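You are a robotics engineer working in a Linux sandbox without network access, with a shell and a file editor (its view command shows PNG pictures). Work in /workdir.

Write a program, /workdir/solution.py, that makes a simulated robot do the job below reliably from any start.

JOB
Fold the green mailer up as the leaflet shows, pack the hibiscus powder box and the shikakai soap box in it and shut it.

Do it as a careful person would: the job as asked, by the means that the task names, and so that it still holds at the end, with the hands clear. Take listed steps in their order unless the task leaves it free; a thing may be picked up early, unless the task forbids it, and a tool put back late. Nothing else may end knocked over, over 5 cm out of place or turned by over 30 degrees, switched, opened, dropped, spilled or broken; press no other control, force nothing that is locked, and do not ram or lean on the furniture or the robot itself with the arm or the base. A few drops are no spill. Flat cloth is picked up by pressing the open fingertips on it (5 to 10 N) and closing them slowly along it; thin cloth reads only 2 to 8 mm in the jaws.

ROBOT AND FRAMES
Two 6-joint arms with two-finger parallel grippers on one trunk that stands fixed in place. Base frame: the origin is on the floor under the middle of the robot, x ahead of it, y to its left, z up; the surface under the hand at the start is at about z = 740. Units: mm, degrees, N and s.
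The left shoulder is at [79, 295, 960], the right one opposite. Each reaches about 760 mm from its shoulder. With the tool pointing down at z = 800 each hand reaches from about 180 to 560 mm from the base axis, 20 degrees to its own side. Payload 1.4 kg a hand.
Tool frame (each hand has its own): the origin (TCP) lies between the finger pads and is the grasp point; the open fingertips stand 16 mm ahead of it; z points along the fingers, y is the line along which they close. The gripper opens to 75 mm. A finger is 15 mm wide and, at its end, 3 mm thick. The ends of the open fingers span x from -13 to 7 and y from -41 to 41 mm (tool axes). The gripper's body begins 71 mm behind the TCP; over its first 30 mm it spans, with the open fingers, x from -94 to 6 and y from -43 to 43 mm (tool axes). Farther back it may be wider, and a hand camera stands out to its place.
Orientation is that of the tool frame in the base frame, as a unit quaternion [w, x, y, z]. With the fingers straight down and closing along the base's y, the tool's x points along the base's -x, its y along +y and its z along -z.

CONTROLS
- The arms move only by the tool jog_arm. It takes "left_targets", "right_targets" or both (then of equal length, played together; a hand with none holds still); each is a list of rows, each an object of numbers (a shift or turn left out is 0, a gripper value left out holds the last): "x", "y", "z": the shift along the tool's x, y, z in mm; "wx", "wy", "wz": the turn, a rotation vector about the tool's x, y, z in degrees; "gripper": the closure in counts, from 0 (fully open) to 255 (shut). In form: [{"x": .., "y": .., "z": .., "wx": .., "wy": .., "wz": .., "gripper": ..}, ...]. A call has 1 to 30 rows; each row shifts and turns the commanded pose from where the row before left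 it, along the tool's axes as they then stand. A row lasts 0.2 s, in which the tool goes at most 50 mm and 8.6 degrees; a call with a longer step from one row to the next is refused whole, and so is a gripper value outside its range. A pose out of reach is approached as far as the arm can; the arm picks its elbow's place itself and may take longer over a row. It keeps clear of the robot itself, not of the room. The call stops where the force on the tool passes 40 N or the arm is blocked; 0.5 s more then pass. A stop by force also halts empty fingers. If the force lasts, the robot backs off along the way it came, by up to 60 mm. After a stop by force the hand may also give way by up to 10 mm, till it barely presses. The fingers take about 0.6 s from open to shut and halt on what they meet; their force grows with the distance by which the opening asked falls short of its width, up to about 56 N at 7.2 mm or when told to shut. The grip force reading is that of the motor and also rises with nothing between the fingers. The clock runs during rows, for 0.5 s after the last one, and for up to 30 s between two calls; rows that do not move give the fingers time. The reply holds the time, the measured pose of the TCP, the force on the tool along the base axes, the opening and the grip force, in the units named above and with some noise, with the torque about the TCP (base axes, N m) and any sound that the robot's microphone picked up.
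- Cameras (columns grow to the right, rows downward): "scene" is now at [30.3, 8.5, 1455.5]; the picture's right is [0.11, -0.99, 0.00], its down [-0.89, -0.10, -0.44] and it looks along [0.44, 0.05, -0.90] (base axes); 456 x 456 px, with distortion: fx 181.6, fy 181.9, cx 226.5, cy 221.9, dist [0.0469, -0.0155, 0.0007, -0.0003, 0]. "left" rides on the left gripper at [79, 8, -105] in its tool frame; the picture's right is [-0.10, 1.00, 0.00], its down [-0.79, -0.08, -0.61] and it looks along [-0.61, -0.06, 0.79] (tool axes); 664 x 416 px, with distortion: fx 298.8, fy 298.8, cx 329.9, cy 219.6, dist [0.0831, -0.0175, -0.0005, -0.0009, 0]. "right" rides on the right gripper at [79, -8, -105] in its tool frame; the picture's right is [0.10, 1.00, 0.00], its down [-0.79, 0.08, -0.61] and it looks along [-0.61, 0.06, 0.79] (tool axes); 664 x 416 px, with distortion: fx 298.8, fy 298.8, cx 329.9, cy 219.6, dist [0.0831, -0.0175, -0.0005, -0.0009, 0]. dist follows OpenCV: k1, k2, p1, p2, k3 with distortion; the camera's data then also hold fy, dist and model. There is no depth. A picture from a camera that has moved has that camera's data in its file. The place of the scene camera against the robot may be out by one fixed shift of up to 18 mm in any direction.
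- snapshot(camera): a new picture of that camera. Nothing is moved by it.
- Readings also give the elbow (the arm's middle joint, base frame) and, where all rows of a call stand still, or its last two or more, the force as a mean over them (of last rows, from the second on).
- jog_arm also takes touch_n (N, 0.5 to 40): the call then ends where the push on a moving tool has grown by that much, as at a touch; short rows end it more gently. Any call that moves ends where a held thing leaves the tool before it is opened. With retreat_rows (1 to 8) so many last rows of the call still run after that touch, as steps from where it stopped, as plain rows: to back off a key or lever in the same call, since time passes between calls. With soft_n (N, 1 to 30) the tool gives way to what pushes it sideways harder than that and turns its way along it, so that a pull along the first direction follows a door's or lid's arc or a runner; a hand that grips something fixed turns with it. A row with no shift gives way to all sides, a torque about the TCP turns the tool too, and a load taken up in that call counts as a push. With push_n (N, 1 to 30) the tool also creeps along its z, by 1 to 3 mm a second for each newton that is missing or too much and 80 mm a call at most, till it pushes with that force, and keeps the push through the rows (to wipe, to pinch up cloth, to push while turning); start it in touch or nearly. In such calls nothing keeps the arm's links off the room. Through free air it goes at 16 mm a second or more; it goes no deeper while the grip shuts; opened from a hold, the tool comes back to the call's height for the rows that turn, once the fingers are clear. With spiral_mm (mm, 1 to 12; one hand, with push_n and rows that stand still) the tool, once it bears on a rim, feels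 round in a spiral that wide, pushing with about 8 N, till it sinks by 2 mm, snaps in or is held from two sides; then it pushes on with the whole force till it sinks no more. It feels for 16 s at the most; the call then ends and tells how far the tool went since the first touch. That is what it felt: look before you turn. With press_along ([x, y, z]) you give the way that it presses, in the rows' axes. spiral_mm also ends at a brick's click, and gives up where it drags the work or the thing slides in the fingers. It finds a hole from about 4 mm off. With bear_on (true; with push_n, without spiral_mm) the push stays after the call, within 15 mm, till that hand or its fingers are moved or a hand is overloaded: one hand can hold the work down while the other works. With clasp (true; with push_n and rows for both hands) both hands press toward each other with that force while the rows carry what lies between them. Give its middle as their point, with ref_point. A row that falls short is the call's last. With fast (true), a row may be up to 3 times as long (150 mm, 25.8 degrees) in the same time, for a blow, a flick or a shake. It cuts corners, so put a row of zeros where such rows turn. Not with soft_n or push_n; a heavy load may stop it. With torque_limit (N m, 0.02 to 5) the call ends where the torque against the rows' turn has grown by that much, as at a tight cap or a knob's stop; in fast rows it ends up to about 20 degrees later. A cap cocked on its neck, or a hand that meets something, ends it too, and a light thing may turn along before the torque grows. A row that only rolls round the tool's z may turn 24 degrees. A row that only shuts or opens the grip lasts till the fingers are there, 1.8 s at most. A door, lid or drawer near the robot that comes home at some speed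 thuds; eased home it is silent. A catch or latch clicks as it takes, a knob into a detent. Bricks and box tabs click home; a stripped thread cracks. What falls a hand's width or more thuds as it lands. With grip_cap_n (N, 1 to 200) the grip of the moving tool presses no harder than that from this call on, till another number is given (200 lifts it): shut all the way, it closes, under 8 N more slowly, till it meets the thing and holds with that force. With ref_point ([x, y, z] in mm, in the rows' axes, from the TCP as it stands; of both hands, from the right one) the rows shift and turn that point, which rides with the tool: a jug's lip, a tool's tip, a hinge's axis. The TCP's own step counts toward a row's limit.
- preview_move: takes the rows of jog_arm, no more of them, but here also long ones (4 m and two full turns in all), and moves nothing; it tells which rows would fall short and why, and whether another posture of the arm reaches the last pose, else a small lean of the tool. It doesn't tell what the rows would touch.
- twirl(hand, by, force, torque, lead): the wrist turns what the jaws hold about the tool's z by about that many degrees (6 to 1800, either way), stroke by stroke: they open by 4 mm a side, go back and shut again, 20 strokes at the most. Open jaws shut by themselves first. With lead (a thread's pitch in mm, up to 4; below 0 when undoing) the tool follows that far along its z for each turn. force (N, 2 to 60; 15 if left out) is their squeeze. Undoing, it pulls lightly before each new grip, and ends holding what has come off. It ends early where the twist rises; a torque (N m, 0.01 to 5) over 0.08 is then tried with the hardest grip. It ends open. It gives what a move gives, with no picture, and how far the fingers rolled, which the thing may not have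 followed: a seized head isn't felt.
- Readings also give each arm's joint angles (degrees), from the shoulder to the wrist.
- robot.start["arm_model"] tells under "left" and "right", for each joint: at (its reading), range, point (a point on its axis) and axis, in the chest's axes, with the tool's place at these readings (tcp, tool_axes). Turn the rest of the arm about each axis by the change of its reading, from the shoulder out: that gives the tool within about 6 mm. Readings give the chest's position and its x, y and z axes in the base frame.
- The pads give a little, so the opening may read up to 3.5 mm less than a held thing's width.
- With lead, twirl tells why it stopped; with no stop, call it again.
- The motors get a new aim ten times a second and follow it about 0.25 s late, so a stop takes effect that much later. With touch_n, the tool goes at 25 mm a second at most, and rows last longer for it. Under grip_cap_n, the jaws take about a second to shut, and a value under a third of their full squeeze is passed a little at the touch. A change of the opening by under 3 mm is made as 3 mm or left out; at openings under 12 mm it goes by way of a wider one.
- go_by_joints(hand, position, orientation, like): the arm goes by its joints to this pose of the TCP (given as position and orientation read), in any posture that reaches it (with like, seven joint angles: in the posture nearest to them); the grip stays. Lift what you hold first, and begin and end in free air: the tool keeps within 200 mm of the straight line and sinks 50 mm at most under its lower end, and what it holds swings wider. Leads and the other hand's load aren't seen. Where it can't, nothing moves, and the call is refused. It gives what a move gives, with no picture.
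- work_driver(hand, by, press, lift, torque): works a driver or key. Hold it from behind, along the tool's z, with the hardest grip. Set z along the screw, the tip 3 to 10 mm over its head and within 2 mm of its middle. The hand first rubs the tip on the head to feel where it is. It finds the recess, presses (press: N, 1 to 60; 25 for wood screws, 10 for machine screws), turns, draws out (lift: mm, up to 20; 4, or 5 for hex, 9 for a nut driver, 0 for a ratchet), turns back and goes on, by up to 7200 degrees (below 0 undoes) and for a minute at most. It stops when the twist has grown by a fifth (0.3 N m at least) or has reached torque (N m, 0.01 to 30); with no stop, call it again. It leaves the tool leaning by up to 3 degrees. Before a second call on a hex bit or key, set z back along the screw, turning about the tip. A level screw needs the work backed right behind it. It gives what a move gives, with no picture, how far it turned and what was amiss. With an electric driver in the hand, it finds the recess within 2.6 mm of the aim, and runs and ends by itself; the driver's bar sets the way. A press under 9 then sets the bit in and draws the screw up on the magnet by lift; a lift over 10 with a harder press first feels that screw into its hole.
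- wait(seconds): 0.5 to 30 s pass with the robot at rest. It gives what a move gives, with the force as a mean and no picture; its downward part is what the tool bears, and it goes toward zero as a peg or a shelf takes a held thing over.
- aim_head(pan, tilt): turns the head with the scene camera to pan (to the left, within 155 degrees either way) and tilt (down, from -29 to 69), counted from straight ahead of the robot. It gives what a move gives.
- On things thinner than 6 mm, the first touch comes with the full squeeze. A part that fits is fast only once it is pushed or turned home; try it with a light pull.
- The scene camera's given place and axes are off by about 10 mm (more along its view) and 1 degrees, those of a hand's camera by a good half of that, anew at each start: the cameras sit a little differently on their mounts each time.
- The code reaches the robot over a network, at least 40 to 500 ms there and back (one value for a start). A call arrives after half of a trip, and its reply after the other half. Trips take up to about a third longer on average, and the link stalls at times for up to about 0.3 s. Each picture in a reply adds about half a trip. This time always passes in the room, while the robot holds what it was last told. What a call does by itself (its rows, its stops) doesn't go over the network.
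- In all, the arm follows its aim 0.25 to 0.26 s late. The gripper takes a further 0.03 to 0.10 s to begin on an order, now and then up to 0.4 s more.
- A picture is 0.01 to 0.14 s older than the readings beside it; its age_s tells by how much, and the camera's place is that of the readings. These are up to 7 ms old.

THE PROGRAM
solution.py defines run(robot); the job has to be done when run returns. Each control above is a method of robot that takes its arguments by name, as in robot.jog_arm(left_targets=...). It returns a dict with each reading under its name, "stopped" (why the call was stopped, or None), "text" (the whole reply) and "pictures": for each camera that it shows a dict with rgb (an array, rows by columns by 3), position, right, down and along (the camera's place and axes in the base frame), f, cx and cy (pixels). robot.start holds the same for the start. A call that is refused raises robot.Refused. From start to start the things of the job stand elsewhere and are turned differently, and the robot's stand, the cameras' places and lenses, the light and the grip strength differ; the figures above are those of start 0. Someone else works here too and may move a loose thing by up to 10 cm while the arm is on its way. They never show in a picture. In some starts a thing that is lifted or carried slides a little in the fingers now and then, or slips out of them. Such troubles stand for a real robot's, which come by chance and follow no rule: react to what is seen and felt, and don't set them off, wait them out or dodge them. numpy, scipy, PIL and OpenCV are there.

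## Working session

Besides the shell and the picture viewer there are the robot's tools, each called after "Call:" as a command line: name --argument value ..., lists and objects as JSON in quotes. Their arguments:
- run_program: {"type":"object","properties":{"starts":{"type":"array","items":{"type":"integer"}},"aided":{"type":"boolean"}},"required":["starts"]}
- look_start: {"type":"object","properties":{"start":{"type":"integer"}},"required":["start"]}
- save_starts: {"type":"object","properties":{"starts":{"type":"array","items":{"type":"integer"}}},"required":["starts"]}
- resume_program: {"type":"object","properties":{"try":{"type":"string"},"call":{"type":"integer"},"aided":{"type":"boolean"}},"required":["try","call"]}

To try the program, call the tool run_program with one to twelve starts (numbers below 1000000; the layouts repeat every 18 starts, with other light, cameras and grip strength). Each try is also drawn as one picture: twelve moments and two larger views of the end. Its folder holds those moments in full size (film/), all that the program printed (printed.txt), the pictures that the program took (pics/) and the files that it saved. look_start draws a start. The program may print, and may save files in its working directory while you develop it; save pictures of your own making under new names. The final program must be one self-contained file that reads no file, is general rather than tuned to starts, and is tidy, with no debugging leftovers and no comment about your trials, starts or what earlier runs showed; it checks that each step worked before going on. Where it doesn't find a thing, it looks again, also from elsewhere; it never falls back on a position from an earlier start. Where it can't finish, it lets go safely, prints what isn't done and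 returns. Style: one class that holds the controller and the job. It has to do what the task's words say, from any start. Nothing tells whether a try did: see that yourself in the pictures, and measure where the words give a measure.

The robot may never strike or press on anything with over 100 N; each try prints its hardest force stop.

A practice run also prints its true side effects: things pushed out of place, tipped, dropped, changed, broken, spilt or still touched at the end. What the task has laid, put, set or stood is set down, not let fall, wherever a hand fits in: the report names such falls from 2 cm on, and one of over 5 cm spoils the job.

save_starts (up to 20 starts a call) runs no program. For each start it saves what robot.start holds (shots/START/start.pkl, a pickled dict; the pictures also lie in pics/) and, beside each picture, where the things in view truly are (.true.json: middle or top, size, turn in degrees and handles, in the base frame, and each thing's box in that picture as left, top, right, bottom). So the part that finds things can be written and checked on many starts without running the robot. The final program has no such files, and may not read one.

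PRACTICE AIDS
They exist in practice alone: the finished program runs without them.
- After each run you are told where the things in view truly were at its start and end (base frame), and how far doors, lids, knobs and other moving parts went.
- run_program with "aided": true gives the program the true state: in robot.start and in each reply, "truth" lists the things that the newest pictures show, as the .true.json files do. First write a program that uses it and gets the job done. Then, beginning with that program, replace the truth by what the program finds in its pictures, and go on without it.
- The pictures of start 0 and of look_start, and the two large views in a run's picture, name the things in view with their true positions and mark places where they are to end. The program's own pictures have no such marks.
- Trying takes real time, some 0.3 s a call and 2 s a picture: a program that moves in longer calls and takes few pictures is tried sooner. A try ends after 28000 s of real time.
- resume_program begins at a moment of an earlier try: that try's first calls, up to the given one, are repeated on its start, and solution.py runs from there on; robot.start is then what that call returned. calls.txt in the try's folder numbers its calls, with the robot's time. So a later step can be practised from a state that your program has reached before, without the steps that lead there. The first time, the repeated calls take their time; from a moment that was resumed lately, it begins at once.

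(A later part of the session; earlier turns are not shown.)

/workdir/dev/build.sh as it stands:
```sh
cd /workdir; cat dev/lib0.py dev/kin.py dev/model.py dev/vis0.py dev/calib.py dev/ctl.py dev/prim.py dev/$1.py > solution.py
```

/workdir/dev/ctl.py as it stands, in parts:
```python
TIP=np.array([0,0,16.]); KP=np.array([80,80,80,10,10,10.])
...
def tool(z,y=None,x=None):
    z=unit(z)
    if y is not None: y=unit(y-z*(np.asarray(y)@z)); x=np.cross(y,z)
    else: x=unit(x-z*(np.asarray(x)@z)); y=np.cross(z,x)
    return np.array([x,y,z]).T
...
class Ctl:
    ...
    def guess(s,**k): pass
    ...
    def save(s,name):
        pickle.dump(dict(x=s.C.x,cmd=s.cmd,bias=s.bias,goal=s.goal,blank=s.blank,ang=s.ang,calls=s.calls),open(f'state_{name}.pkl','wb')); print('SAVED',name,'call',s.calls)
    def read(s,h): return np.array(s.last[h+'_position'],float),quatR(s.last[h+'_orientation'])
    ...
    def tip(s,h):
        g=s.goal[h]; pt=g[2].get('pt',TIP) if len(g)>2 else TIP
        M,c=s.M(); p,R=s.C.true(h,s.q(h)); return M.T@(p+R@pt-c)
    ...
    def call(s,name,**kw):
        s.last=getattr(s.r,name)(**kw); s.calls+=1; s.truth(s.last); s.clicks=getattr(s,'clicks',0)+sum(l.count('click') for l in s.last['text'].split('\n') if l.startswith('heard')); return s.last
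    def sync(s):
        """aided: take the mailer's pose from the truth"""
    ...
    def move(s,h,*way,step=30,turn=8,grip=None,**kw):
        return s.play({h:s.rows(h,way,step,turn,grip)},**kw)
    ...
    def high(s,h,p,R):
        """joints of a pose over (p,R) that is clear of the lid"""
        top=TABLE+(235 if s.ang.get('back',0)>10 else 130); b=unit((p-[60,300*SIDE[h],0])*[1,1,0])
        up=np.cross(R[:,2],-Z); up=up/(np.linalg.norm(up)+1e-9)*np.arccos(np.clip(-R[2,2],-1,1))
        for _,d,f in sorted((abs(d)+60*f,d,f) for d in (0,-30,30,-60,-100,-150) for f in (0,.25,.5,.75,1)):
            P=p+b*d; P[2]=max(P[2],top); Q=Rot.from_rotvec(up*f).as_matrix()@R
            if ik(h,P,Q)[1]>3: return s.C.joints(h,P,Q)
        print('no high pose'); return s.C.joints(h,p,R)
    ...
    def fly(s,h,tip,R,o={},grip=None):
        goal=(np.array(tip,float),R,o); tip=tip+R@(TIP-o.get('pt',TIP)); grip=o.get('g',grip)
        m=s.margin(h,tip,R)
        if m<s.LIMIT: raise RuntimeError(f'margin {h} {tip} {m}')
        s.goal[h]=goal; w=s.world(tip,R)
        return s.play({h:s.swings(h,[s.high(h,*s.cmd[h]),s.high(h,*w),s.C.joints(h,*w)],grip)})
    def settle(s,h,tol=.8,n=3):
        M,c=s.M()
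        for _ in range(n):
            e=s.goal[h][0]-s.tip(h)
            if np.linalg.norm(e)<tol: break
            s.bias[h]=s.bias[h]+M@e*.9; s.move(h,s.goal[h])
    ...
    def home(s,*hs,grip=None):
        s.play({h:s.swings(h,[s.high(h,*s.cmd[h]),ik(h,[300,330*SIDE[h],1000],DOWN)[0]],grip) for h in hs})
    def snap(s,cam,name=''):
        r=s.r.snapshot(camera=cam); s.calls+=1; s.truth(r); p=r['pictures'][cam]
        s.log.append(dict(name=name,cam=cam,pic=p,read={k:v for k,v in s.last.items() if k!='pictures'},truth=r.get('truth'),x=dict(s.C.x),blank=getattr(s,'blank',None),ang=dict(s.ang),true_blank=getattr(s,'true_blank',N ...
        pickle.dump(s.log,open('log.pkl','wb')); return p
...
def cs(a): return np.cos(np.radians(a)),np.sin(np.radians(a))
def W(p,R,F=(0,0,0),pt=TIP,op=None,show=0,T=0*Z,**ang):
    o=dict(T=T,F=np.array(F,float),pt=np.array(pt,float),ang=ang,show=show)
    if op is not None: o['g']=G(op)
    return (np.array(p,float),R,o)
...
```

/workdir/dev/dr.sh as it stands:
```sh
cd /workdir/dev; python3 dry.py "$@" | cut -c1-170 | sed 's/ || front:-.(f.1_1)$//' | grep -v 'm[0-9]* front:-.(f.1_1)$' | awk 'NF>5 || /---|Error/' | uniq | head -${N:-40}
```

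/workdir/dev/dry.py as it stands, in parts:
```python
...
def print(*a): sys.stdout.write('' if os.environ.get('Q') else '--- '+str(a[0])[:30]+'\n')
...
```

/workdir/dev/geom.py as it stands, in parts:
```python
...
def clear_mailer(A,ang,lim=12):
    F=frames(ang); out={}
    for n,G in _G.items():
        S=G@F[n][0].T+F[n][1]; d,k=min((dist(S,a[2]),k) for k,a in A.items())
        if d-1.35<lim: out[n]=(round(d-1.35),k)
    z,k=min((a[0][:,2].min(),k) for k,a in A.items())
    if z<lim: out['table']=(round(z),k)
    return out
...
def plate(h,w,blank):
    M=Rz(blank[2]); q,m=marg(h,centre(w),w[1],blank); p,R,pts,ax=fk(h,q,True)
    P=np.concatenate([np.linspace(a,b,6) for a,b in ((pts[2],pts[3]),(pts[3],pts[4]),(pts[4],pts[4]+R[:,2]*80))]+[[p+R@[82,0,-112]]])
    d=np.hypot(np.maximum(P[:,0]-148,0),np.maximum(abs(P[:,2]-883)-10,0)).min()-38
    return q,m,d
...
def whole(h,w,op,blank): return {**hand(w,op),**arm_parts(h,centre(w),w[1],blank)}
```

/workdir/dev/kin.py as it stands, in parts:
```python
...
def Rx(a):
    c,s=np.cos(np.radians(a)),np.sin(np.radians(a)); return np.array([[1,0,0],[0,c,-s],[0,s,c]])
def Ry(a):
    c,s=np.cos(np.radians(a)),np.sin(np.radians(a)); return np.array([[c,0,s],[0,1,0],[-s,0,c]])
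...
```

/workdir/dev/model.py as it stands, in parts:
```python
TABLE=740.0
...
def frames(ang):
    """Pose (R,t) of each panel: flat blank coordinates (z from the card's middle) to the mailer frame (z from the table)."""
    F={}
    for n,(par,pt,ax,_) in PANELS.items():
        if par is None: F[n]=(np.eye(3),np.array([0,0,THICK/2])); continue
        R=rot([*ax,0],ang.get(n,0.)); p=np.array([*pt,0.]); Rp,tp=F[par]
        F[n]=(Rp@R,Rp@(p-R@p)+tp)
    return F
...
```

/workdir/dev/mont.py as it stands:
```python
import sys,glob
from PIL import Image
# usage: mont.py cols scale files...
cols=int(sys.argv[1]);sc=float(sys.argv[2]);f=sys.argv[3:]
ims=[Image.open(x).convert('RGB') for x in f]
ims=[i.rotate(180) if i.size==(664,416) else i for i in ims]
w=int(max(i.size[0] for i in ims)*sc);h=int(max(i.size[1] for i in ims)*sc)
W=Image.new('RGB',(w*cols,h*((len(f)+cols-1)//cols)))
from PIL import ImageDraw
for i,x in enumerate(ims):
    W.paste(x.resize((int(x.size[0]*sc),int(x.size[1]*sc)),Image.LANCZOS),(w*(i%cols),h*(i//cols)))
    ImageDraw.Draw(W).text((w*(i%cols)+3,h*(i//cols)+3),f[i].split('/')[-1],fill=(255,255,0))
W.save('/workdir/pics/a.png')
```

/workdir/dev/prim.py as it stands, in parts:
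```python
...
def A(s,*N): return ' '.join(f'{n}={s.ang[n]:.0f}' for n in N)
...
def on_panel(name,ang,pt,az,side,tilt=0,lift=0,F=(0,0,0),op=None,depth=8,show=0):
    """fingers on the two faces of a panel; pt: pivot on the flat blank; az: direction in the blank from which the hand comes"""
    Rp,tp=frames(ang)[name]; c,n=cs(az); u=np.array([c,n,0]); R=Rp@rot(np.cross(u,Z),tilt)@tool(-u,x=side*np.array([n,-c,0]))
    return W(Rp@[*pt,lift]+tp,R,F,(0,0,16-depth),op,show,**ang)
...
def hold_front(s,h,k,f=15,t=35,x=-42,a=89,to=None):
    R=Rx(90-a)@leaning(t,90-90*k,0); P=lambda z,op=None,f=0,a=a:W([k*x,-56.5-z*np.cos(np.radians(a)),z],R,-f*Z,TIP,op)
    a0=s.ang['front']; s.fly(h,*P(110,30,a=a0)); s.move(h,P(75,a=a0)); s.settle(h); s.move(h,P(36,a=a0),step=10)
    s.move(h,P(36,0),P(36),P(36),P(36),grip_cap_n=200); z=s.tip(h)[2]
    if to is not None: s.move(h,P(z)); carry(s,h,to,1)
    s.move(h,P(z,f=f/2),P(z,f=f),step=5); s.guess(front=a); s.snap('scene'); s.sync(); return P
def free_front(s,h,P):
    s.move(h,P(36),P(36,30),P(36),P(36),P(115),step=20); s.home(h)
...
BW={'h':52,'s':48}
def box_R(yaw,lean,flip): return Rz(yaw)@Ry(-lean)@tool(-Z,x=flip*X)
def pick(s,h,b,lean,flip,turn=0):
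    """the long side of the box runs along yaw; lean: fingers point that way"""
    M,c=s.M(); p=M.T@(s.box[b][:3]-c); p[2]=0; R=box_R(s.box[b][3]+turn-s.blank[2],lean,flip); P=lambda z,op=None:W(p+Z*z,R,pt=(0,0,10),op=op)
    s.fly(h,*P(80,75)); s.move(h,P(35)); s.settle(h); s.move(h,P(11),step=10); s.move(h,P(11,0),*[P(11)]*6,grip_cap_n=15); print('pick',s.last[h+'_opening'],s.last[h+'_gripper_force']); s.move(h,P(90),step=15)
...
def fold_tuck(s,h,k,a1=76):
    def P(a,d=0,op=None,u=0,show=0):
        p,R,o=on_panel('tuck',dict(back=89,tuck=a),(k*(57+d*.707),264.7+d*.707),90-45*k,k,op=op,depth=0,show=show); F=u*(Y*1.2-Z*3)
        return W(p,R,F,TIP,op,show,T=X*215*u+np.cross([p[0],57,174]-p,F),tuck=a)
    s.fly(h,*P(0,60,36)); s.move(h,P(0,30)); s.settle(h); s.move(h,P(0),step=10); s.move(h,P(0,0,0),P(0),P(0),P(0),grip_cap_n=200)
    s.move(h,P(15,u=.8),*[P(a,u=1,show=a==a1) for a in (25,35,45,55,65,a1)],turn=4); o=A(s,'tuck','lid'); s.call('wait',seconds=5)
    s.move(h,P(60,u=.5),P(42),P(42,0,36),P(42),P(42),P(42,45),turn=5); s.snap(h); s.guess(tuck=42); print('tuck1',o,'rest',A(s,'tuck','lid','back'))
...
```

Call:
resume_program --try "071_start13" --call 400 --aided true

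```text
start 13: the program ran to its end; ended at 1253 s after 110 calls; force stops 0; side effects: none; picture: runs/072_start13/film.png
truly, at the start (base frame, mm): green mailer middle [409.0, -35.0, 741.0], turned -80.0 degrees; hibiscus powder box middle [502.0, 205.0, 749.0], turned 17.0 degrees; green mailer inside top [413.0, -35.0, 743.0], turned -80.0 degrees; shikakai soap box middle [372.0, 252.0, 749.0], turned -177.0 degrees; green mailer left inner wall middle [376.0, 156.0, 741.0], turned to 0.0 degrees (shut 90.0, open 0.0); green mailer left wall top middle [382.0, 122.0, 741.0], turned to 0.0 degrees (shut 90.0, open 0.0); green mailer left outer wall middle [388.0, 88.0, 741.0], turned to -0.0 degrees (shut 90.0, open 0.0); green mailer left front ear middle [304.0, 63.0, 741.0], turned to -0.0 degrees (shut 90.0, open 0.0); folded uniform shorts middle [378.0, -617.0, 763.0], turned -90.0 degrees; green mailer left back ear middle [475.0, 93.0, 741.0], turned to 0.0 degrees (shut 90.0, open 0.0); folded uniform shorts middle [366.0, -627.0, 747.0], turned -91.0 degrees; green mailer right inner wall middle [442.0, -227.0, 741.0], turned to 0.0 degrees (shut 90.0, open 0.0); green mailer left lid wing middle [563.0, 98.0, 741.0], turned to 0.0 degrees (shut 90.0, open 0.0); green mailer front wall middle [323.0, -50.0, 741.0], turned to 0.0 degrees (shut 90.0, open 0.0); green mailer right front ear middle [343.0, -163.0, 741.0], turned to -0.0 degrees (shut 90.0, open 0.0); green mailer right wall top middle [436.0, -193.0, 741.0], turned to 0.0 degrees (shut 90.0, open 0.0)
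truly, at the end (base frame, mm): green mailer middle [424.0, -36.0, 741.0], turned -91.0 degrees; hibiscus powder box middle [418.0, -2.0, 752.0], turned 5.0 degrees; green mailer inside top [428.0, -36.0, 743.0], turned -91.0 degrees; shikakai soap box middle [410.0, 39.0, 767.0], turned 179.0 degrees; green mailer right lid wing middle [466.0, -142.0, 859.0], turned to 10.3 degrees (shut 90.0, open 0.0); green mailer right wall top middle [423.0, -126.0, 805.0], turned to 80.2 degrees (shut 90.0, open 0.0); green mailer right outer wall middle [423.0, -130.0, 773.0], turned to 89.6 degrees (shut 90.0, open 0.0); green mailer right inner wall middle [423.0, -123.0, 775.0], turned to 99.0 degrees (shut 90.0, open 0.0); green mailer tuck flap middle [442.0, -36.0, 931.0], turned to 39.4 degrees (shut 90.0, open 0.0); green mailer left lid wing middle [465.0, 67.0, 858.0], turned to 18.2 degrees (shut 90.0, open 0.0); green mailer left wall top middle [426.0, 54.0, 805.0], turned to 86.5 degrees (shut 90.0, open 0.0); green mailer lid middle [471.0, -37.0, 859.0], turned to 8.0 degrees (shut 90.0, open 0.0); folded uniform shorts middle [378.0, -617.0, 763.0], turned -90.0 degrees; green mailer front wall middle [368.0, -36.0, 773.0], turned to 89.5 degrees (shut 90.0, open 0.0); green mailer left outer wall middle [426.0, 57.0, 773.0], turned to 89.6 degrees (shut 90.0, open 0.0); green mailer left inner wall middle [426.0, 50.0, 774.0], turned to 92.8 degrees (shut 90.0, open 0.0)
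truly, parts that move: green mailer left inner wall turns from 90 (shut) to 0 (open) degrees: 0 at the start, 0 to 111.6 on the way, 92.8 at the end; green mailer left wall top turns from 90 (shut) to 0 (open) degrees: 0 at the start, -2.4 to 99.1 on the way, 86.5 at the end; green mailer left outer wall turns from 90 (shut) to 0 (open) degrees: -0 at the start, -0.1 to 90.4 on the way, 89.6 at the end; green mailer left front ear turns from 90 (shut) to 0 (open) degrees: -0 at the start, -0 to 92.8 on the way, 89.5 at the end; green mailer left back ear turns from 90 (shut) to 0 (open) degrees: 0 at the start, 0 to 90.1 on the way, 89.5 at the end; green mailer right inner wall turns from 90 (shut) to 0 (open) degrees: 0 at the start, 0 to 101.9 on the way, 99 at the end; green mailer left lid wing turns from 90 (shut) to 0 (open) degrees: 0 at the start, -2.5 to 36.2 on the way, 18.2 at the end; green mailer front wall turns from 90 (shut) to 0 (open) degrees: 0 at the start, 0 to 91.2 on the way, 89.5 at the end
pick 51.2 13.8
put [422. -95. 752.   0.] (419.0, -124.0, 741.0, -95.0, 0)
pick 47.9 14.1
put [408. -39. 767. 179.] (423.0, -114.0, 741.0, -91.0, 0)
SAVED packed call 437
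tuck1 tuck=75 lid=-1 rest tuck=42 lid=-0 back=89
tuck2 100 tuck=43 lid=18 back=91 [ 9.1 11.8  3.7]
tuck2 130 tuck=54 lid=14 back=91 [ 4.3 17.3 24.6]
tuck2 155 tuck=77 lid=6 back=89 [ 5.2 23.8 40.5]
rest tuck=44 lid=7 back=91
wingR 90 wingR=24 lid=16 back=91 tuck=44 [ 6.2 15.5 12.5]
wingR 120 wingR=29 lid=15 back=91 tuck=44 [10.  23.6 20. ]
wingR 155 wingR=14 lid=9 back=91 tuck=44 [14.3 31.2 32.5]
rest wingR=11 lid=7 back=91 tuck=44
SAVED tucked call 487
wingL 90 wingL=23 lid=18 back=91 tuck=41 [-4.3 14.5  3.4]
wingL 120 wingL=34 lid=19 back=91 tuck=41 [-14.5  21.2   3.8]
wingL 155 wingL=36 lid=16 back=91 tuck=41 [-13.7  26.6  14.2]
rest wingL=18 lid=8 back=91 tuck=39
SAVED wings call 510
```

```bash
cd /workdir/runs/072_start13; sed -n '7,17p' trace.txt | cut -c1-150; echo; awk '$1>=448 && $1<=480' trace.txt | sed 's/l g[^r]*r\*/r*/' | cut -c1-150; python3 ../../dev/mont.py 4 0.9 film/0[1-8]*.png
```

```text
407 l* g-279,94,11 e-1,2,-1 F-0,1,1 op51.2/14 mv0,-0,0,0,0 
408 l* g-279,94,90 e-2,-3,-8 F-0,1,-2 op51.2/14 mv0,-0,0,0,0 
409 l* g30,1,113 e4,-8,2 F0,0,1 op51.2/14 mv50,-16,1,-11,0 
410 l* g30,1,98 e3,-8,3 F-0,0,0 op51.2/14 mv50,-16,1,-11,1 
411 l* g30,1,98 e-2,-0,-2 F-4,-4,-1 op51.2/14 mv50,-16,3,-11,3 
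412 l* g30,1,98 e-0,1,-0 F-2,-2,-2 op51.2/14 mv50,-15,3,-12,3 
413 l* g30,1,98 e-0,1,-0 F-2,-2,-1 op51.2/14 mv50,-15,3,-11,3 
414 l* g30,1,28 e-2,5,-1 F-1,-1,0 op51.2/13 mv59,-0,0,-5,0 
415 l* g30,1,28 e-2,-0,-4 F1,1,-1 op51.2/14 mv59,-0,0,-5,0 
416 l* g30,1,12 e-0,0,4 F0,-0,0 op51.2/14 mv59,-0,0,-5,0 
417 l* g30,1,113 e0,-1,-4 F0,0,-1 op58.2/0 mv59,-0,0,-5,0 

448 l* g-42,-57,36 e2,1,-3 F2,-0,16 op2.3/54 mv6,2,2,-1,1 
450 r* g99,61,252 e2,0,-0 F0,-4,-1 op36.3/0 mv0,0,2,-0,1 
451 r* g78,61,231 e1,0,-3 F0,5,2 op36.3/0 mv0,0,2,-0,1 
452 r* g78,61,231 e1,-0,-3 F-0,1,-0 op36.3/0 mv0,0,2,-0,1 
453 r* g78,61,231 e0,0,0 F0,4,0 op36.3/0 mv0,0,2,-0,1 
454 r* g57,60,210 e0,0,5 F0,2,1 op36.3/0 mv0,0,2,-0,1 
455 r* g57,60,210 e0,0,5 F0,1,0 op2.1/54 mv0,0,2,-0,1 
456 r* g57,25,183 e1,-1,0 F1,1,1 op2.1/54 mv-1,0,0,-0,0 tuck=75
458 r* g89,15,225 e-2,1,6 F-2,1,-1 op35.9/0 mv-1,0,1,-0,0 lid=0 tuck=42
460 r* g25,59,236 e2,-1,0 F1,-1,-1 op0.0/41 mv-1,0,1,-0,0 
461 r* g25,41,220 e5,-1,-6 F1,-3,-2 op0.0/41 mv-1,0,1,-0,0 
462 r* g25,41,220 e-2,1,4 F1,-2,-1 op0.0/41 mv-1,0,1,-0,0 
463 r* g25,41,220 e-1,-0,1 F1,0,1 op0.0/41 mv-1,0,1,-0,0 
464 r* g25,41,220 e0,0,1 F0,-0,1 op0.0/41 mv-1,0,1,-0,0 
465 r* g25,16,193 e8,5,-10 F-1,4,2 op0.0/41 mv-1,0,2,-0,1 back=91 lid=13
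466 r* g25,13,169 e9,12,4 F1,1,6 op0.0/41 mv-1,0,0,-0,0 lid=18
467 r* g25,22,146 e4,17,25 F2,-1,9 op0.0/41 mv-1,0,0,-0,0 lid=14 tuck=54
468 r* g25,37,133 e5,24,41 F4,-2,13 op0.0/40 mv-1,0,0,-0,0 back=89 lid=6 tuck=77
470 r* g25,16,209 e1,0,-4 F1,-3,-2 op0.0/41 mv-1,0,2,-0,1 back=91 lid=7 tuck=44
472 r* g166,83,124 e3,0,-1 F1,2,2 op0.0/42 mv-1,0,2,-0,1 
473 r* g126,83,124 e0,-2,-5 F0,3,-0 op0.0/41 mv-2,0,2,-0,1 
474 r* g126,83,124 e1,-1,-3 F-1,-3,-2 op0.0/41 mv-2,0,2,-0,1 
475 r* g126,83,124 e-1,0,1 F-1,-3,-1 op0.0/41 mv-2,0,2,-0,1 
476 r* g126,83,124 e-0,0,1 F-1,0,-0 op0.0/41 mv-2,0,2,-0,1 
477 r* g118,26,122 e-3,3,7 F2,4,-0 op0.0/41 mv-2,0,3,-0,3 front=91 lid=15 wingR=18
478 r* g87,15,126 e6,16,12 F4,4,2 op0.0/41 mv-1,0,4,-0,3 innerR=101 topR=79 lid=16 wingR=24
479 r* g64,23,128 e10,24,20 F5,2,2 op0.0/41 mv-2,0,3,1,2 lid=15 wingR=29
480 r* g44,44,128 e14,31,32 F5,1,2 op0.0/40 mv-3,1,0,1,0 front=88 lid=9 wingR=14
```

View /workdir/pics/a.png

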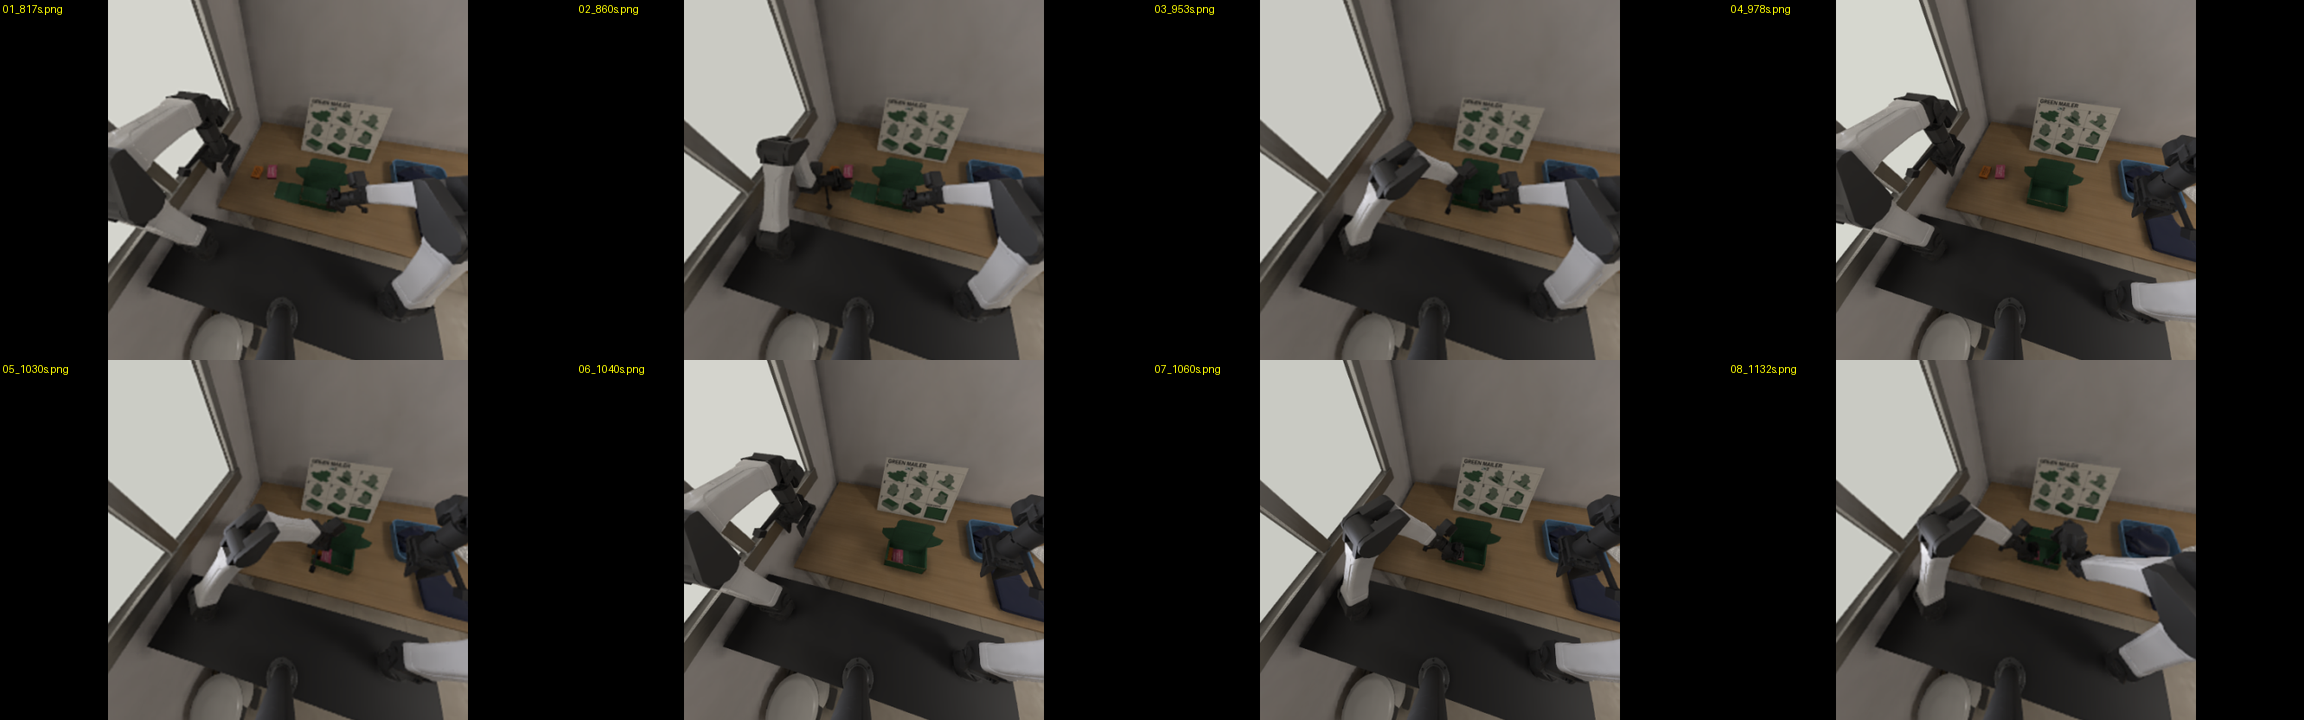

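```bash
cd /workdir/dev; cat > t6.py <<'E'
exec(open('/workdir/dev/geom.py').read()); exec(open('/workdir/dev/prim.py').read())
T=dict(front=89,back=89,bearR=90,bearL=90,fearR=90,fearL=90,outerR=90,outerL=90,topR=80,topL=80,innerR=100,innerL=100)
for az in (20,30,40,50,60):
  for side in (1,-1):
    ws=[(a,on_panel('wingR',{**T,'wingR':a},(120,188),az,side,op=0)) for a in range(0,170,10)]
    o=''
    for yaw in (-120,-105,-90,-75):
        for x,y in ((400,0),(400,-75),(450,0),(450,-75)):
                b=(x,y,yaw); r=[plate('right',w,b) for a,w in ws]; ok=np.minimum.accumulate([min(v[1],v[2]) for v in r])>7; o+='%4d'%(ws[ok.sum()-1][0] if ok[0] else -1)
        o+=' |'
    print(az,'%2d'%side,o)
    b=(420,-30,-90); print('      ',[(a,{k:v for k,v in clear_mailer(whole('right',w,0,b),{**T,'wingR':a},4).items() if k!='wingR'}) for a,w in ws if a in(0,130,140,150)])
E
python3 t6.py
```

```text
20  1  100  20 100 110 | 110 120 120 130 | 130 140 130 140 |  -1  -1  -1  -1 |
       [(0, {}), (130, {}), (140, {}), (150, {'tuck': (1, 'body')})]
20 -1   -1  -1  -1  -1 |  -1   0  -1   0 |   0  10   0  10 |  -1  -1  -1  -1 |
       [(0, {}), (130, {}), (140, {}), (150, {})]
30  1  100 110 110 120 | 120 130 120 130 | 140 140 130 140 | 150  -1  -1  -1 |
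       [(0, {}), (130, {}), (140, {}), (150, {'tuck': (-4, 'body')})]
30 -1   -1  -1  -1  -1 |  -1   0  -1   0 |   0  20   0  10 |  20  -1  -1  -1 |
       [(0, {}), (130, {}), (140, {}), (150, {})]
40  1  110 120 110 120 | 130 130 120 140 | 140 150 140 150 | 150  -1  -1  -1 |
       [(0, {}), (130, {}), (140, {'tuck': (-1, 'body')}), (150, {'tuck': (-9, 'body')})]
40 -1   -1  -1  -1  -1 |  -1   0  -1   0 |  10  20  10  20 |  20  -1  -1  -1 |
       [(0, {}), (130, {}), (140, {}), (150, {})]
50  1  120 120 120 130 | 130 140 130 140 | 140 160 140 150 | 150 160  -1  -1 |
       [(0, {}), (130, {'tuck': (-1, 'body')}), (140, {'tuck': (-7, 'body')}), (150, {'tuck': (-13, 'body')})]
50 -1   -1  -1  -1  -1 |  -1   0  -1   0 |  10  20  10  20 |  20  30  -1  -1 |
       [(0, {}), (130, {}), (140, {}), (150, {'tuck': (2, 'body')})]
60  1  120 130 120 140 | 140 150 130 150 | 150 160 140 150 | 150 160  -1  -1 |
       [(0, {}), (130, {'tuck': (-8, 'body')}), (140, {'lid': (4, 'f+1_1'), 'tuck': (-12, 'body')}), (150, {'lid': (1, 'f+1_1'), 'tuck': (-17, 'body')})]
60 -1   -1  -1  -1  -1 |  -1   0  -1   0 |   0  20  10  10 |  20  30  -1  -1 |
       [(0, {}), (130, {}), (140, {}), (150, {'tuck': (-2, 'body')})]
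```

```bash
cd /workdir/dev; cat >> prim.py <<'E'
def fold_wing(s,h,k,a1=110,az=35):
    n='wing'+'RL'[k<0]; base={m:s.ang[m] for m in('back','lid')}; c,sn=cs(az)
    def P(a,d=0,op=None,u=0,show=0):
        p,R,o=on_panel(n,{**base,n:a},(k*(114+d*c),182+d*sn),90-(90-az)*k,k,op=op,depth=0)
        return W(p,R,0*Z,TIP,op,show,T=-k*Z*190*u,**{n:a})
    a0=s.ang[n]; s.fly(h,*P(a0,65,36)); s.move(h,P(a0,35)); s.settle(h); s.move(h,P(a0),step=10); s.move(h,P(a0,0,0),P(a0),P(a0),P(a0),grip_cap_n=200)
    s.move(h,P(a0+15,u=.8),*[P(a,u=1,show=a==a1) for a in np.linspace(a0+25,a1,9)],turn=4); o=A(s,n,'lid'); s.call('wait',seconds=3); b=.56*a1
    s.move(h,P((a1+b)/2,u=.5),P(b),P(b,0,36),P(b),P(b),P(b,50),turn=5); s.snap(h); s.guess(**{n:b}); print(n,o,'rest',A(s,n,'lid','back'))
def squeeze(s,h,k,n,a1,lean,dwell=25,M=200):
    Rp,tp=frames(s.ang)['lid']; wing=n!='tuck'; a0=s.ang[n]
    H,u,e=((k*82,183,0),-k*X,Y) if wing else ((k*20,229.3,0),-Y,k*X); c,sn=cs(lean); R=Rp@tool(u*c-e*sn,x=-e*c-u*sn)
    def Q(a,r=44,f=0,gap=1,off=0,show=0,op=None):
        ca,sa=cs(a); d=r*sa-1.35*ca; dep=-r*ca-1.35*sa-6*sn-off; op=op or d+1.35+gap
        F=f*M/r*(u*sa+Z*ca*(a<90))
        return W(Rp@(H+u*dep+Z*(d-op/2))+tp,R,Rp@F,TIP,op,show,**{n:a})
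    s.fly(h,*Q(a0,gap=10,off=45)); s.move(h,Q(a0,gap=10,off=16)); s.settle(h)
    def st(t): print(n,t,A(s,n,'lid','back'),s.tip(h)-s.goal[h][0],s.last[h+'_opening'],s.last[h+'_gripper_force'])
    s.move(h,*[Q(a,f=np.interp(a,[a0,a0+35],[.1,.9]),gap=10) for a in np.linspace(a0,90,5)],step=5); st(90)
    s.move(h,Q(102,f=1,gap=8),Q(114,f=1,gap=5),Q(126,f=1,gap=1),step=4); st(126)
    s.move(h,Q(138,f=1),Q(138,f=1),Q(150,42,f=1),Q(150,42,f=1),step=4,grip_cap_n=20); st(150)
    s.move(h,*[Q(a1,40,f=1,show=1)]*4); st(a1); s.call('wait',seconds=dwell); st('held')
    s.move(h,*[Q(150,42,f=.8)]*2,*[Q(135,f=.6)]*2,Q(120,f=.3,gap=4),Q(105,f=.1,gap=8),Q(88,gap=10),Q(88,gap=10,off=50),step=6,grip_cap_n=200); s.snap(h); s.guess(**{n:.59*a1}); st('rest')
def pack(s,h,b,x,turn):
    pick(s,h,b,31,-1,turn); R=box_R(90,31,-1); P=lambda z,y=1,op=None:W([x,y,2.7+z],R,pt=(0,0,10),op=op)
    s.fly(h,*P(130,-70)); s.move(h,P(105,-15),P(90,-4)); s.settle(h); s.move(h,P(30),step=12); s.settle(h,1.5,1); s.move(h,P(9),step=6); s.move(h,P(10,op=BW[b]+6),P(10),P(10),P(10),P(90,-4),P(130,-70),step=15); s.snap(h); print('put',s.box[b],s.true_blank)
E
python3 - <<'E'
s=open('/workdir/dev/ctl.py').read()
s=s.replace("top=TABLE+(235 if","top=TABLE+(265 if")
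open('/workdir/dev/ctl.py','w').write(s)
E
cat > e44.py <<'E'
def run(robot):
    s=Ctl(robot,('071_start13','tray')); s.box['s']=np.array([489,297,749,180.]); h='left'; s.ang.update(back=89,lid=0,tuck=0,wingR=0,wingL=0)
    for b,x,turn in (('h',30,0),('s',-32,180)): pack(s,h,b,x,turn)
    s.home(h); s.snap('scene'); s.sync(); s.save('packed')
    P=hold_front(s,'left',1,t=42,to=(410,-40,-90)); fold_wing(s,'right',1); squeeze(s,'right',1,'wingR',153,25); s.home('right'); free_front(s,'left',P); s.snap('scene'); s.sync(); s.save('wingR')
    P=hold_front(s,'right',-1,t=42,to=(410,20,-90)); fold_wing(s,'left',-1); squeeze(s,'left',-1,'wingL',153,25); s.save('wingL')
    fold_tuck(s,'left',-1); squeeze(s,'left',-1,'tuck',177,40,M=215); s.home('left');  s.snap('scene'); s.sync(); s.save('tucked')
E
N=70 sh dr.sh e44; sh build.sh e44
```

```text
--- pick
--- put
--- pick
--- put
r [ 71  29 127] m43 HANDS15 
--- wingR
l [-71  29 127] m41 HANDS15 
--- wingL
l [-57  35 200] m41  || tuck:6(m5)
l [-57  36 201] m45  || tuck:6(m5)
l [-89  15 225] m42  || tuck:6(m5)
--- tuck1
l [-20  52 257] m9  || tuck:6(m5)
l [-20  52 228] m9  || tuck:6(m5)
l [-20  52 212] m8  || tuck:6(m5)
--- tuck
l [-20  45 146] m8 wingL:-4(f+1_1)
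l [-20  49 142] m8 wingL:-8(f+1_1)
--- tuck
l [-20  58 138] m9 wingL:-7(f+1_1)
--- tuck
l [-20  49 142] m8 wingL:-8(f+1_1)
l [-20  44 148] m8 wingL:-3(f+1_1)
--- tuck
```

```bash
cd /workdir/dev; sed -i 's/R=Rp@tool(u\*c-e\*sn,x=-e\*c-u\*sn)/R=Rp@tool(u*c-e*sn,x=(e*c+u*sn)*(-1 if wing else 1))/' prim.py; N=70 sh dr.sh e44; sh build.sh e44
```

```text
--- pick
--- put
--- pick
--- put
r [ 71  29 127] m43 HANDS15 
--- wingR
l [-71  29 127] m41 HANDS15 
--- wingL
l [-57  35 200] m41  || tuck:6(m5)
l [-57  36 201] m45  || tuck:6(m5)
l [-89  15 225] m42  || tuck:6(m5)
--- tuck1
l [-20  52 257] m15  || tuck:6(m5)
l [-20  52 228] m23  || tuck:6(m5)
l [-20  52 212] m27  || tuck:6(m5)
--- tuck
```

Call:
resume_program --try "071_start13" --call 400 --aided true

```text
start 13: the program ran to its end; ended at 1320 s after 138 calls; force stops 0; side effects: hair mailer front is still touched; picture: runs/073_start13/film.png
truly, at the start (base frame, mm): green mailer middle [409.0, -35.0, 741.0], turned -80.0 degrees; hibiscus powder box middle [502.0, 205.0, 749.0], turned 17.0 degrees; green mailer inside top [413.0, -35.0, 743.0], turned -80.0 degrees; shikakai soap box middle [372.0, 252.0, 749.0], turned -177.0 degrees; green mailer left inner wall middle [376.0, 156.0, 741.0], turned to 0.0 degrees (shut 90.0, open 0.0); green mailer left wall top middle [382.0, 122.0, 741.0], turned to 0.0 degrees (shut 90.0, open 0.0); green mailer left outer wall middle [388.0, 88.0, 741.0], turned to -0.0 degrees (shut 90.0, open 0.0); green mailer left front ear middle [304.0, 63.0, 741.0], turned to -0.0 degrees (shut 90.0, open 0.0); folded uniform shorts middle [378.0, -617.0, 763.0], turned -90.0 degrees; green mailer left back ear middle [475.0, 93.0, 741.0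], turned to 0.0 degrees (shut 90.0, open 0.0); folded uniform shorts middle [366.0, -627.0, 747.0], turned -91.0 degrees; green mailer right inner wall middle [442.0, -227.0, 741.0], turned to 0.0 degrees (shut 90.0, open 0.0); green mailer left lid wing middle [563.0, 98.0, 741.0], turned to 0.0 degrees (shut 90.0, open 0.0); green mailer front wall middle [323.0, -50.0, 741.0], turned to 0.0 degrees (shut 90.0, open 0.0); green mailer right front ear middle [343.0, -163.0, 741.0], turned to -0.0 degrees (shut 90.0, open 0.0); green mailer right wall top middle [436.0, -193.0, 741.0], turned to 0.0 degrees (shut 90.0, open 0.0)
truly, at the end (base frame, mm): green mailer middle [411.0, 17.0, 742.0], turned -91.0 degrees; hibiscus powder box middle [413.0, -14.0, 753.0], turned -1.0 degrees; green mailer inside top [415.0, 17.0, 743.0], turned -91.0 degrees; shikakai soap box middle [411.0, 48.0, 753.0], turned 179.0 degrees; green mailer front wall middle [354.0, 17.0, 773.0], turned to 89.8 degrees (shut 90.0, open 0.0); green mailer right inner wall middle [410.0, -70.0, 775.0], turned to 102.5 degrees (shut 90.0, open 0.0); green mailer right wall top middle [410.0, -73.0, 805.0], turned to 76.7 degrees (shut 90.0, open 0.0); green mailer right outer wall middle [410.0, -77.0, 773.0], turned to 89.7 degrees (shut 90.0, open 0.0); green mailer right lid wing middle [446.0, -71.0, 860.0], turned to 75.6 degrees (shut 90.0, open 0.0); green mailer back wall middle [467.0, 16.0, 773.0], turned to 89.3 degrees (shut 90.0, open 0.0); green mailer lid middle [469.0, 16.0, 859.0], turned to -0.8 degrees (shut 90.0, open 0.0); green mailer left inner wall middle [411.0, 103.0, 774.0], turned to 96.6 degrees (shut 90.0, open 0.0); green mailer left wall top middle [411.0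, 107.0, 805.0], turned to 82.7 degrees (shut 90.0, open 0.0); green mailer tuck flap middle [443.0, 16.0, 908.0], turned to 104.4 degrees (shut 90.0, open 0.0); green mailer left back ear middle [443.0, 107.0, 772.0], turned to 89.5 degrees (shut 90.0, open 0.0); green mailer left lid wing middle [447.0, 97.0, 860.0], turned to 92.6 degrees (shut 90.0, open 0.0)
truly, parts that move: green mailer left inner wall turns from 90 (shut) to 0 (open) degrees: 0 at the start, 0 to 96.7 on the way, 96.6 at the end; green mailer left wall top turns from 90 (shut) to 0 (open) degrees: 0 at the start, 0 to 82.7 on the way, 82.7 at the end; green mailer left outer wall turns from 90 (shut) to 0 (open) degrees: -0 at the start, -0 to 89.6 on the way, 89.6 at the end; green mailer left front ear turns from 90 (shut) to 0 (open) degrees: -0 at the start, -0 to 89.5 on the way, 89.5 at the end; green mailer left back ear turns from 90 (shut) to 0 (open) degrees: 0 at the start, 0 to 89.5 on the way, 89.5 at the end; green mailer right inner wall turns from 90 (shut) to 0 (open) degrees: 0 at the start, 0 to 102.5 on the way, 102.5 at the end; green mailer left lid wing turns from 90 (shut) to 0 (open) degrees: 0 at the start, -1.4 to 154.6 on the way, 92.6 at the end; green mailer front wall turns from 90 (shut) to 0 (open) degrees: 0 at the start, 0 to 89.8 on the way, 89.8 at the end
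pick 51.2 13.0
put [422. -96. 752.   0.] (419.0, -66.0, 741.0, -90.0, 0)
pick 47.7 15.0
put [419. -35. 752. 180.] (419.0, -66.0, 741.0, -90.0, 0)
SAVED packed call 438
wingR wingR=110 lid=-2 rest wingR=62 lid=-2 back=89
wingR 90 wingR=100 lid=-1 back=89 [-8.6 -2.5  4.1] 56.1 0.3
wingR 126 wingR=133 lid=-1 back=90 [-8.5 -1.7  5.6] 39.3 0.4
wingR 150 wingR=152 lid=-1 back=90 [-3.  -1.9  6.7] 23.7 0.5
wingR 153 wingR=155 lid=-1 back=90 [-3.9 -2.3  6.7] 21.0 1.0
wingR held wingR=155 lid=-1 back=90 [-4.5 -1.8  7. ] 21.0 0.3
wingR rest wingR=75 lid=-1 back=89 [-3.6  0.3  4.2] 55.2 0.0
SAVED wingR call 478
wingL wingL=110 lid=1 rest wingL=62 lid=1 back=89
wingL 90 wingL=99 lid=1 back=89 [ 6.1 -1.1  4.1] 56.1 0.1
wingL 126 wingL=130 lid=-1 back=89 [ 4.3 -1.7  5.7] 39.3 0.8
wingL 150 wingL=151 lid=-0 back=89 [ 1.9 -1.9  7.1] 24.6 0.9
wingL 153 wingL=154 lid=-1 back=89 [ 2.8 -1.8  7.3] 21.6 0.1
wingL held wingL=155 lid=-1 back=89 [ 3.  -1.5  7.4] 21.6 0.4
wingL rest wingL=93 lid=-1 back=90 [-1.5  0.9  3.7] 54.8 0.0
SAVED wingL call 514
tuck1 tuck=80 lid=-2 rest tuck=45 lid=-1 back=89
tuck 90 tuck=78 lid=11 back=91 [-3.7 -6.4 -5.4] 54.2 0.7
tuck 126 tuck=113 lid=4 back=91 [ -1.1 -10.9   4.5] 39.3 0.1
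tuck 150 tuck=150 lid=2 back=91 [-1.4 -6.3 -0.9] 22.7 2.0
tuck 177 tuck=171 lid=-1 back=90 [ 1.  -3.   3.3] 8.2 1.7
tuck held tuck=172 lid=0 back=89 [-0.2 -3.2  3.2] 6.7 33.4
tuck rest tuck=104 lid=-1 back=89 [ 2.3  0.6 -0.9] 55.0 0.2
SAVED tucked call 538
```

```bash
cd /workdir/dev; python3 - <<'E'
s=open('prim.py').read()
s=s.replace("def squeeze(s,h,k,n,a1,lean,dwell=25,M=200):","def squeeze(s,h,k,n,a1,lean,dwell=25,M=200,keep=False):")
s=s.replace("""    s.move(h,*[Q(a1,40,f=1,show=1)]*4); st(a1); s.call('wait',seconds=dwell); st('held')
    s.move(h,*[Q(150,42,f=.8)]*2,*[Q(135,f=.6)]*2,Q(120,f=.3,gap=4),Q(105,f=.1,gap=8),Q(88,gap=10),Q(88,gap=10,off=50),step=6,grip_cap_n=200); s.snap(h); s.guess(**{n:.59*a1}); st('rest')""",
"""    s.move(h,*[Q(a1,40,f=not keep)]*4); st(a1)
    if keep: return R,Q(a1,40)[0]
    s.call('wait',seconds=dwell); st('held')
    s.move(h,*[Q(150,42,f=.8)]*2,*[Q(135,f=.6)]*2,*[Q(125,f=.4,gap=4)]*2,*[Q(116,f=.3,gap=10,op=54)]*2,step=6,grip_cap_n=200); s.move(h,Q(100,gap=10,op=54),Q(80,gap=10,op=54),step=2); s.move(h,Q(80,gap=10,off=45,op=54)); s.snap(h); s.guess(**{n:.59*a1}); st('rest')""")
s+='''
def shut(s,h,k,R,p,a1=66):
    o='left' if h=='right' else 'right'; H=np.array([0,57,64.4]); a0=s.ang['lid']; N=('lid','tuck','wingR','wingL','back','front')
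    def st(t,h=h): print(t,A(s,*N),s.tip(h)-s.goal[h][0],s.last[h+'_opening'],s.true_blank)
    def Q(a,u=1,op=None,d=0,v=0,show=0,t=172):
        M=Rx(a-a0); q=H+M@(p-H-Y*v)-M@R[:,2]*d; F=-6*u*Z
        return W(q,M@R,F,TIP,op,show,T=X*230*u+np.cross(H*[0,1,1]-q*[0,1,1],F),lid=a,tuck=t)
    s.move(h,*[Q(a0,0,0)]*3,grip_cap_n=200)
    for aa in ((8,16,24),(32,40,48),(56,a1)): s.move(h,*[Q(a,show=a==a1) for a in aa],turn=3); st(aa[-1])
    s.call('wait',seconds=20); RB=Ry(-35*k)@Rx(10)@tool(-Z,x=-k*X)
    def B(a,off=1.5,f=0,r=75,show=0): M=Rx(a); return W(H+M@[-k*45,off,r],RB,-f*Z,TIP,0,show,lid=a)
    s.fly(o,*B(a1,60)); s.move(o,B(a1,14)); s.settle(o); s.move(o,B(a1,0,3,show=1),step=4); st('B on',o)
    s.move(h,*[Q(a1,0,16,v=5,t=160)]*3,Q(a1,0,26,v=10,t=145),Q(a1,0,d=25,v=10,t=120),Q(a1,0,d=60,v=10,t=104),Q(a1,0,d=85,v=10,t=104),step=8); s.snap(h); st('A off')
    s.move(o,B(75,0,3),B(83,0,4),B(90,0,6),step=4); st('down',o); s.move(o,B(92,0,12),B(92,0,12)); st('press',o); s.call('wait',seconds=30)
    s.move(o,B(90,0,3),B(88),B(80),step=2); s.move(o,B(80,60)); s.home(h,o); s.snap('scene'); st('end'); s.call('wait',seconds=30); s.snap('scene'); st('end')
'''
open('prim.py','w').write(s)
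E
cat > e45.py <<'E'
def run(robot):
    s=Ctl(robot,('073_start13','packed'))
    P=hold_front(s,'left',1,t=42,to=(420,-40,-90)); fold_wing(s,'right',1); squeeze(s,'right',1,'wingR',153,25); s.home('right'); free_front(s,'left',P); s.snap('scene'); s.sync(); s.save('wingR')
    P=hold_front(s,'right',-1,t=42,to=(440,-10,-90)); fold_wing(s,'left',-1); squeeze(s,'left',-1,'wingL',153,25); s.save('wingL')
    fold_tuck(s,'left',-1); s.save('tuck1'); g=squeeze(s,'left',-1,'tuck',177,35,M=215,keep=True); free_front(s,'right',P); shut(s,'left',-1,*g)
E
N=70 sh dr.sh e45; sh build.sh e45
```

```text
r [111  46 127] m42 wingR:-1(f+1_1)
r [ 71  29 128] m44 HANDS13 
--- wingR
l [-71  29 128] m42 HANDS13 wingL:-1(f+1_1)
--- wingL
l [-57  35 200] m49  || tuck:6(m5)
--- tuck1
l [-20  55 256] m-8  q[ 27  58  14  92  58 -58]
l [-20  54 227] m-1  q[ 27  61  14  89  58 -58]
l [-20  53 211] m3  q[ 27  53  32  78  58 -58]
l [-20  50 205] m6  || tuck:7(m5) q[ 27  50  39  74  58 -58]
--- tuck
l [-20  59 138] m16 tuck:-4(f-1_0)
l [-20  47 137] m38 tuck:-4(f-1_0)
l [-20  37 135] m57 tuck:-4(f-1_0)
l [-20  28 132] m60 tuck:-4(f-1_0)
--- 24
l [-20  19 127] m59 tuck:-4(f-1_0)
l [-20  10 121] m50 tuck:-4(f-1_0)
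l [-20   3 114] m42 tuck:-4(f-1_0)
--- 48
l [-20  -3 106] m36 tuck:-4(f-1_0)
l [-20 -10  95] m20 tuck:-4(f-1_0)
--- 66
r [ 45  13 150] m55  || tuck:-4(f-1_0)
r [ 45  -6 108] m63  || tuck:-4(f-1_0)
r [ 45 -12  95] m63  || tuck:-4(f-1_0)
--- B on
--- A off
--- down
--- press
--- end
```

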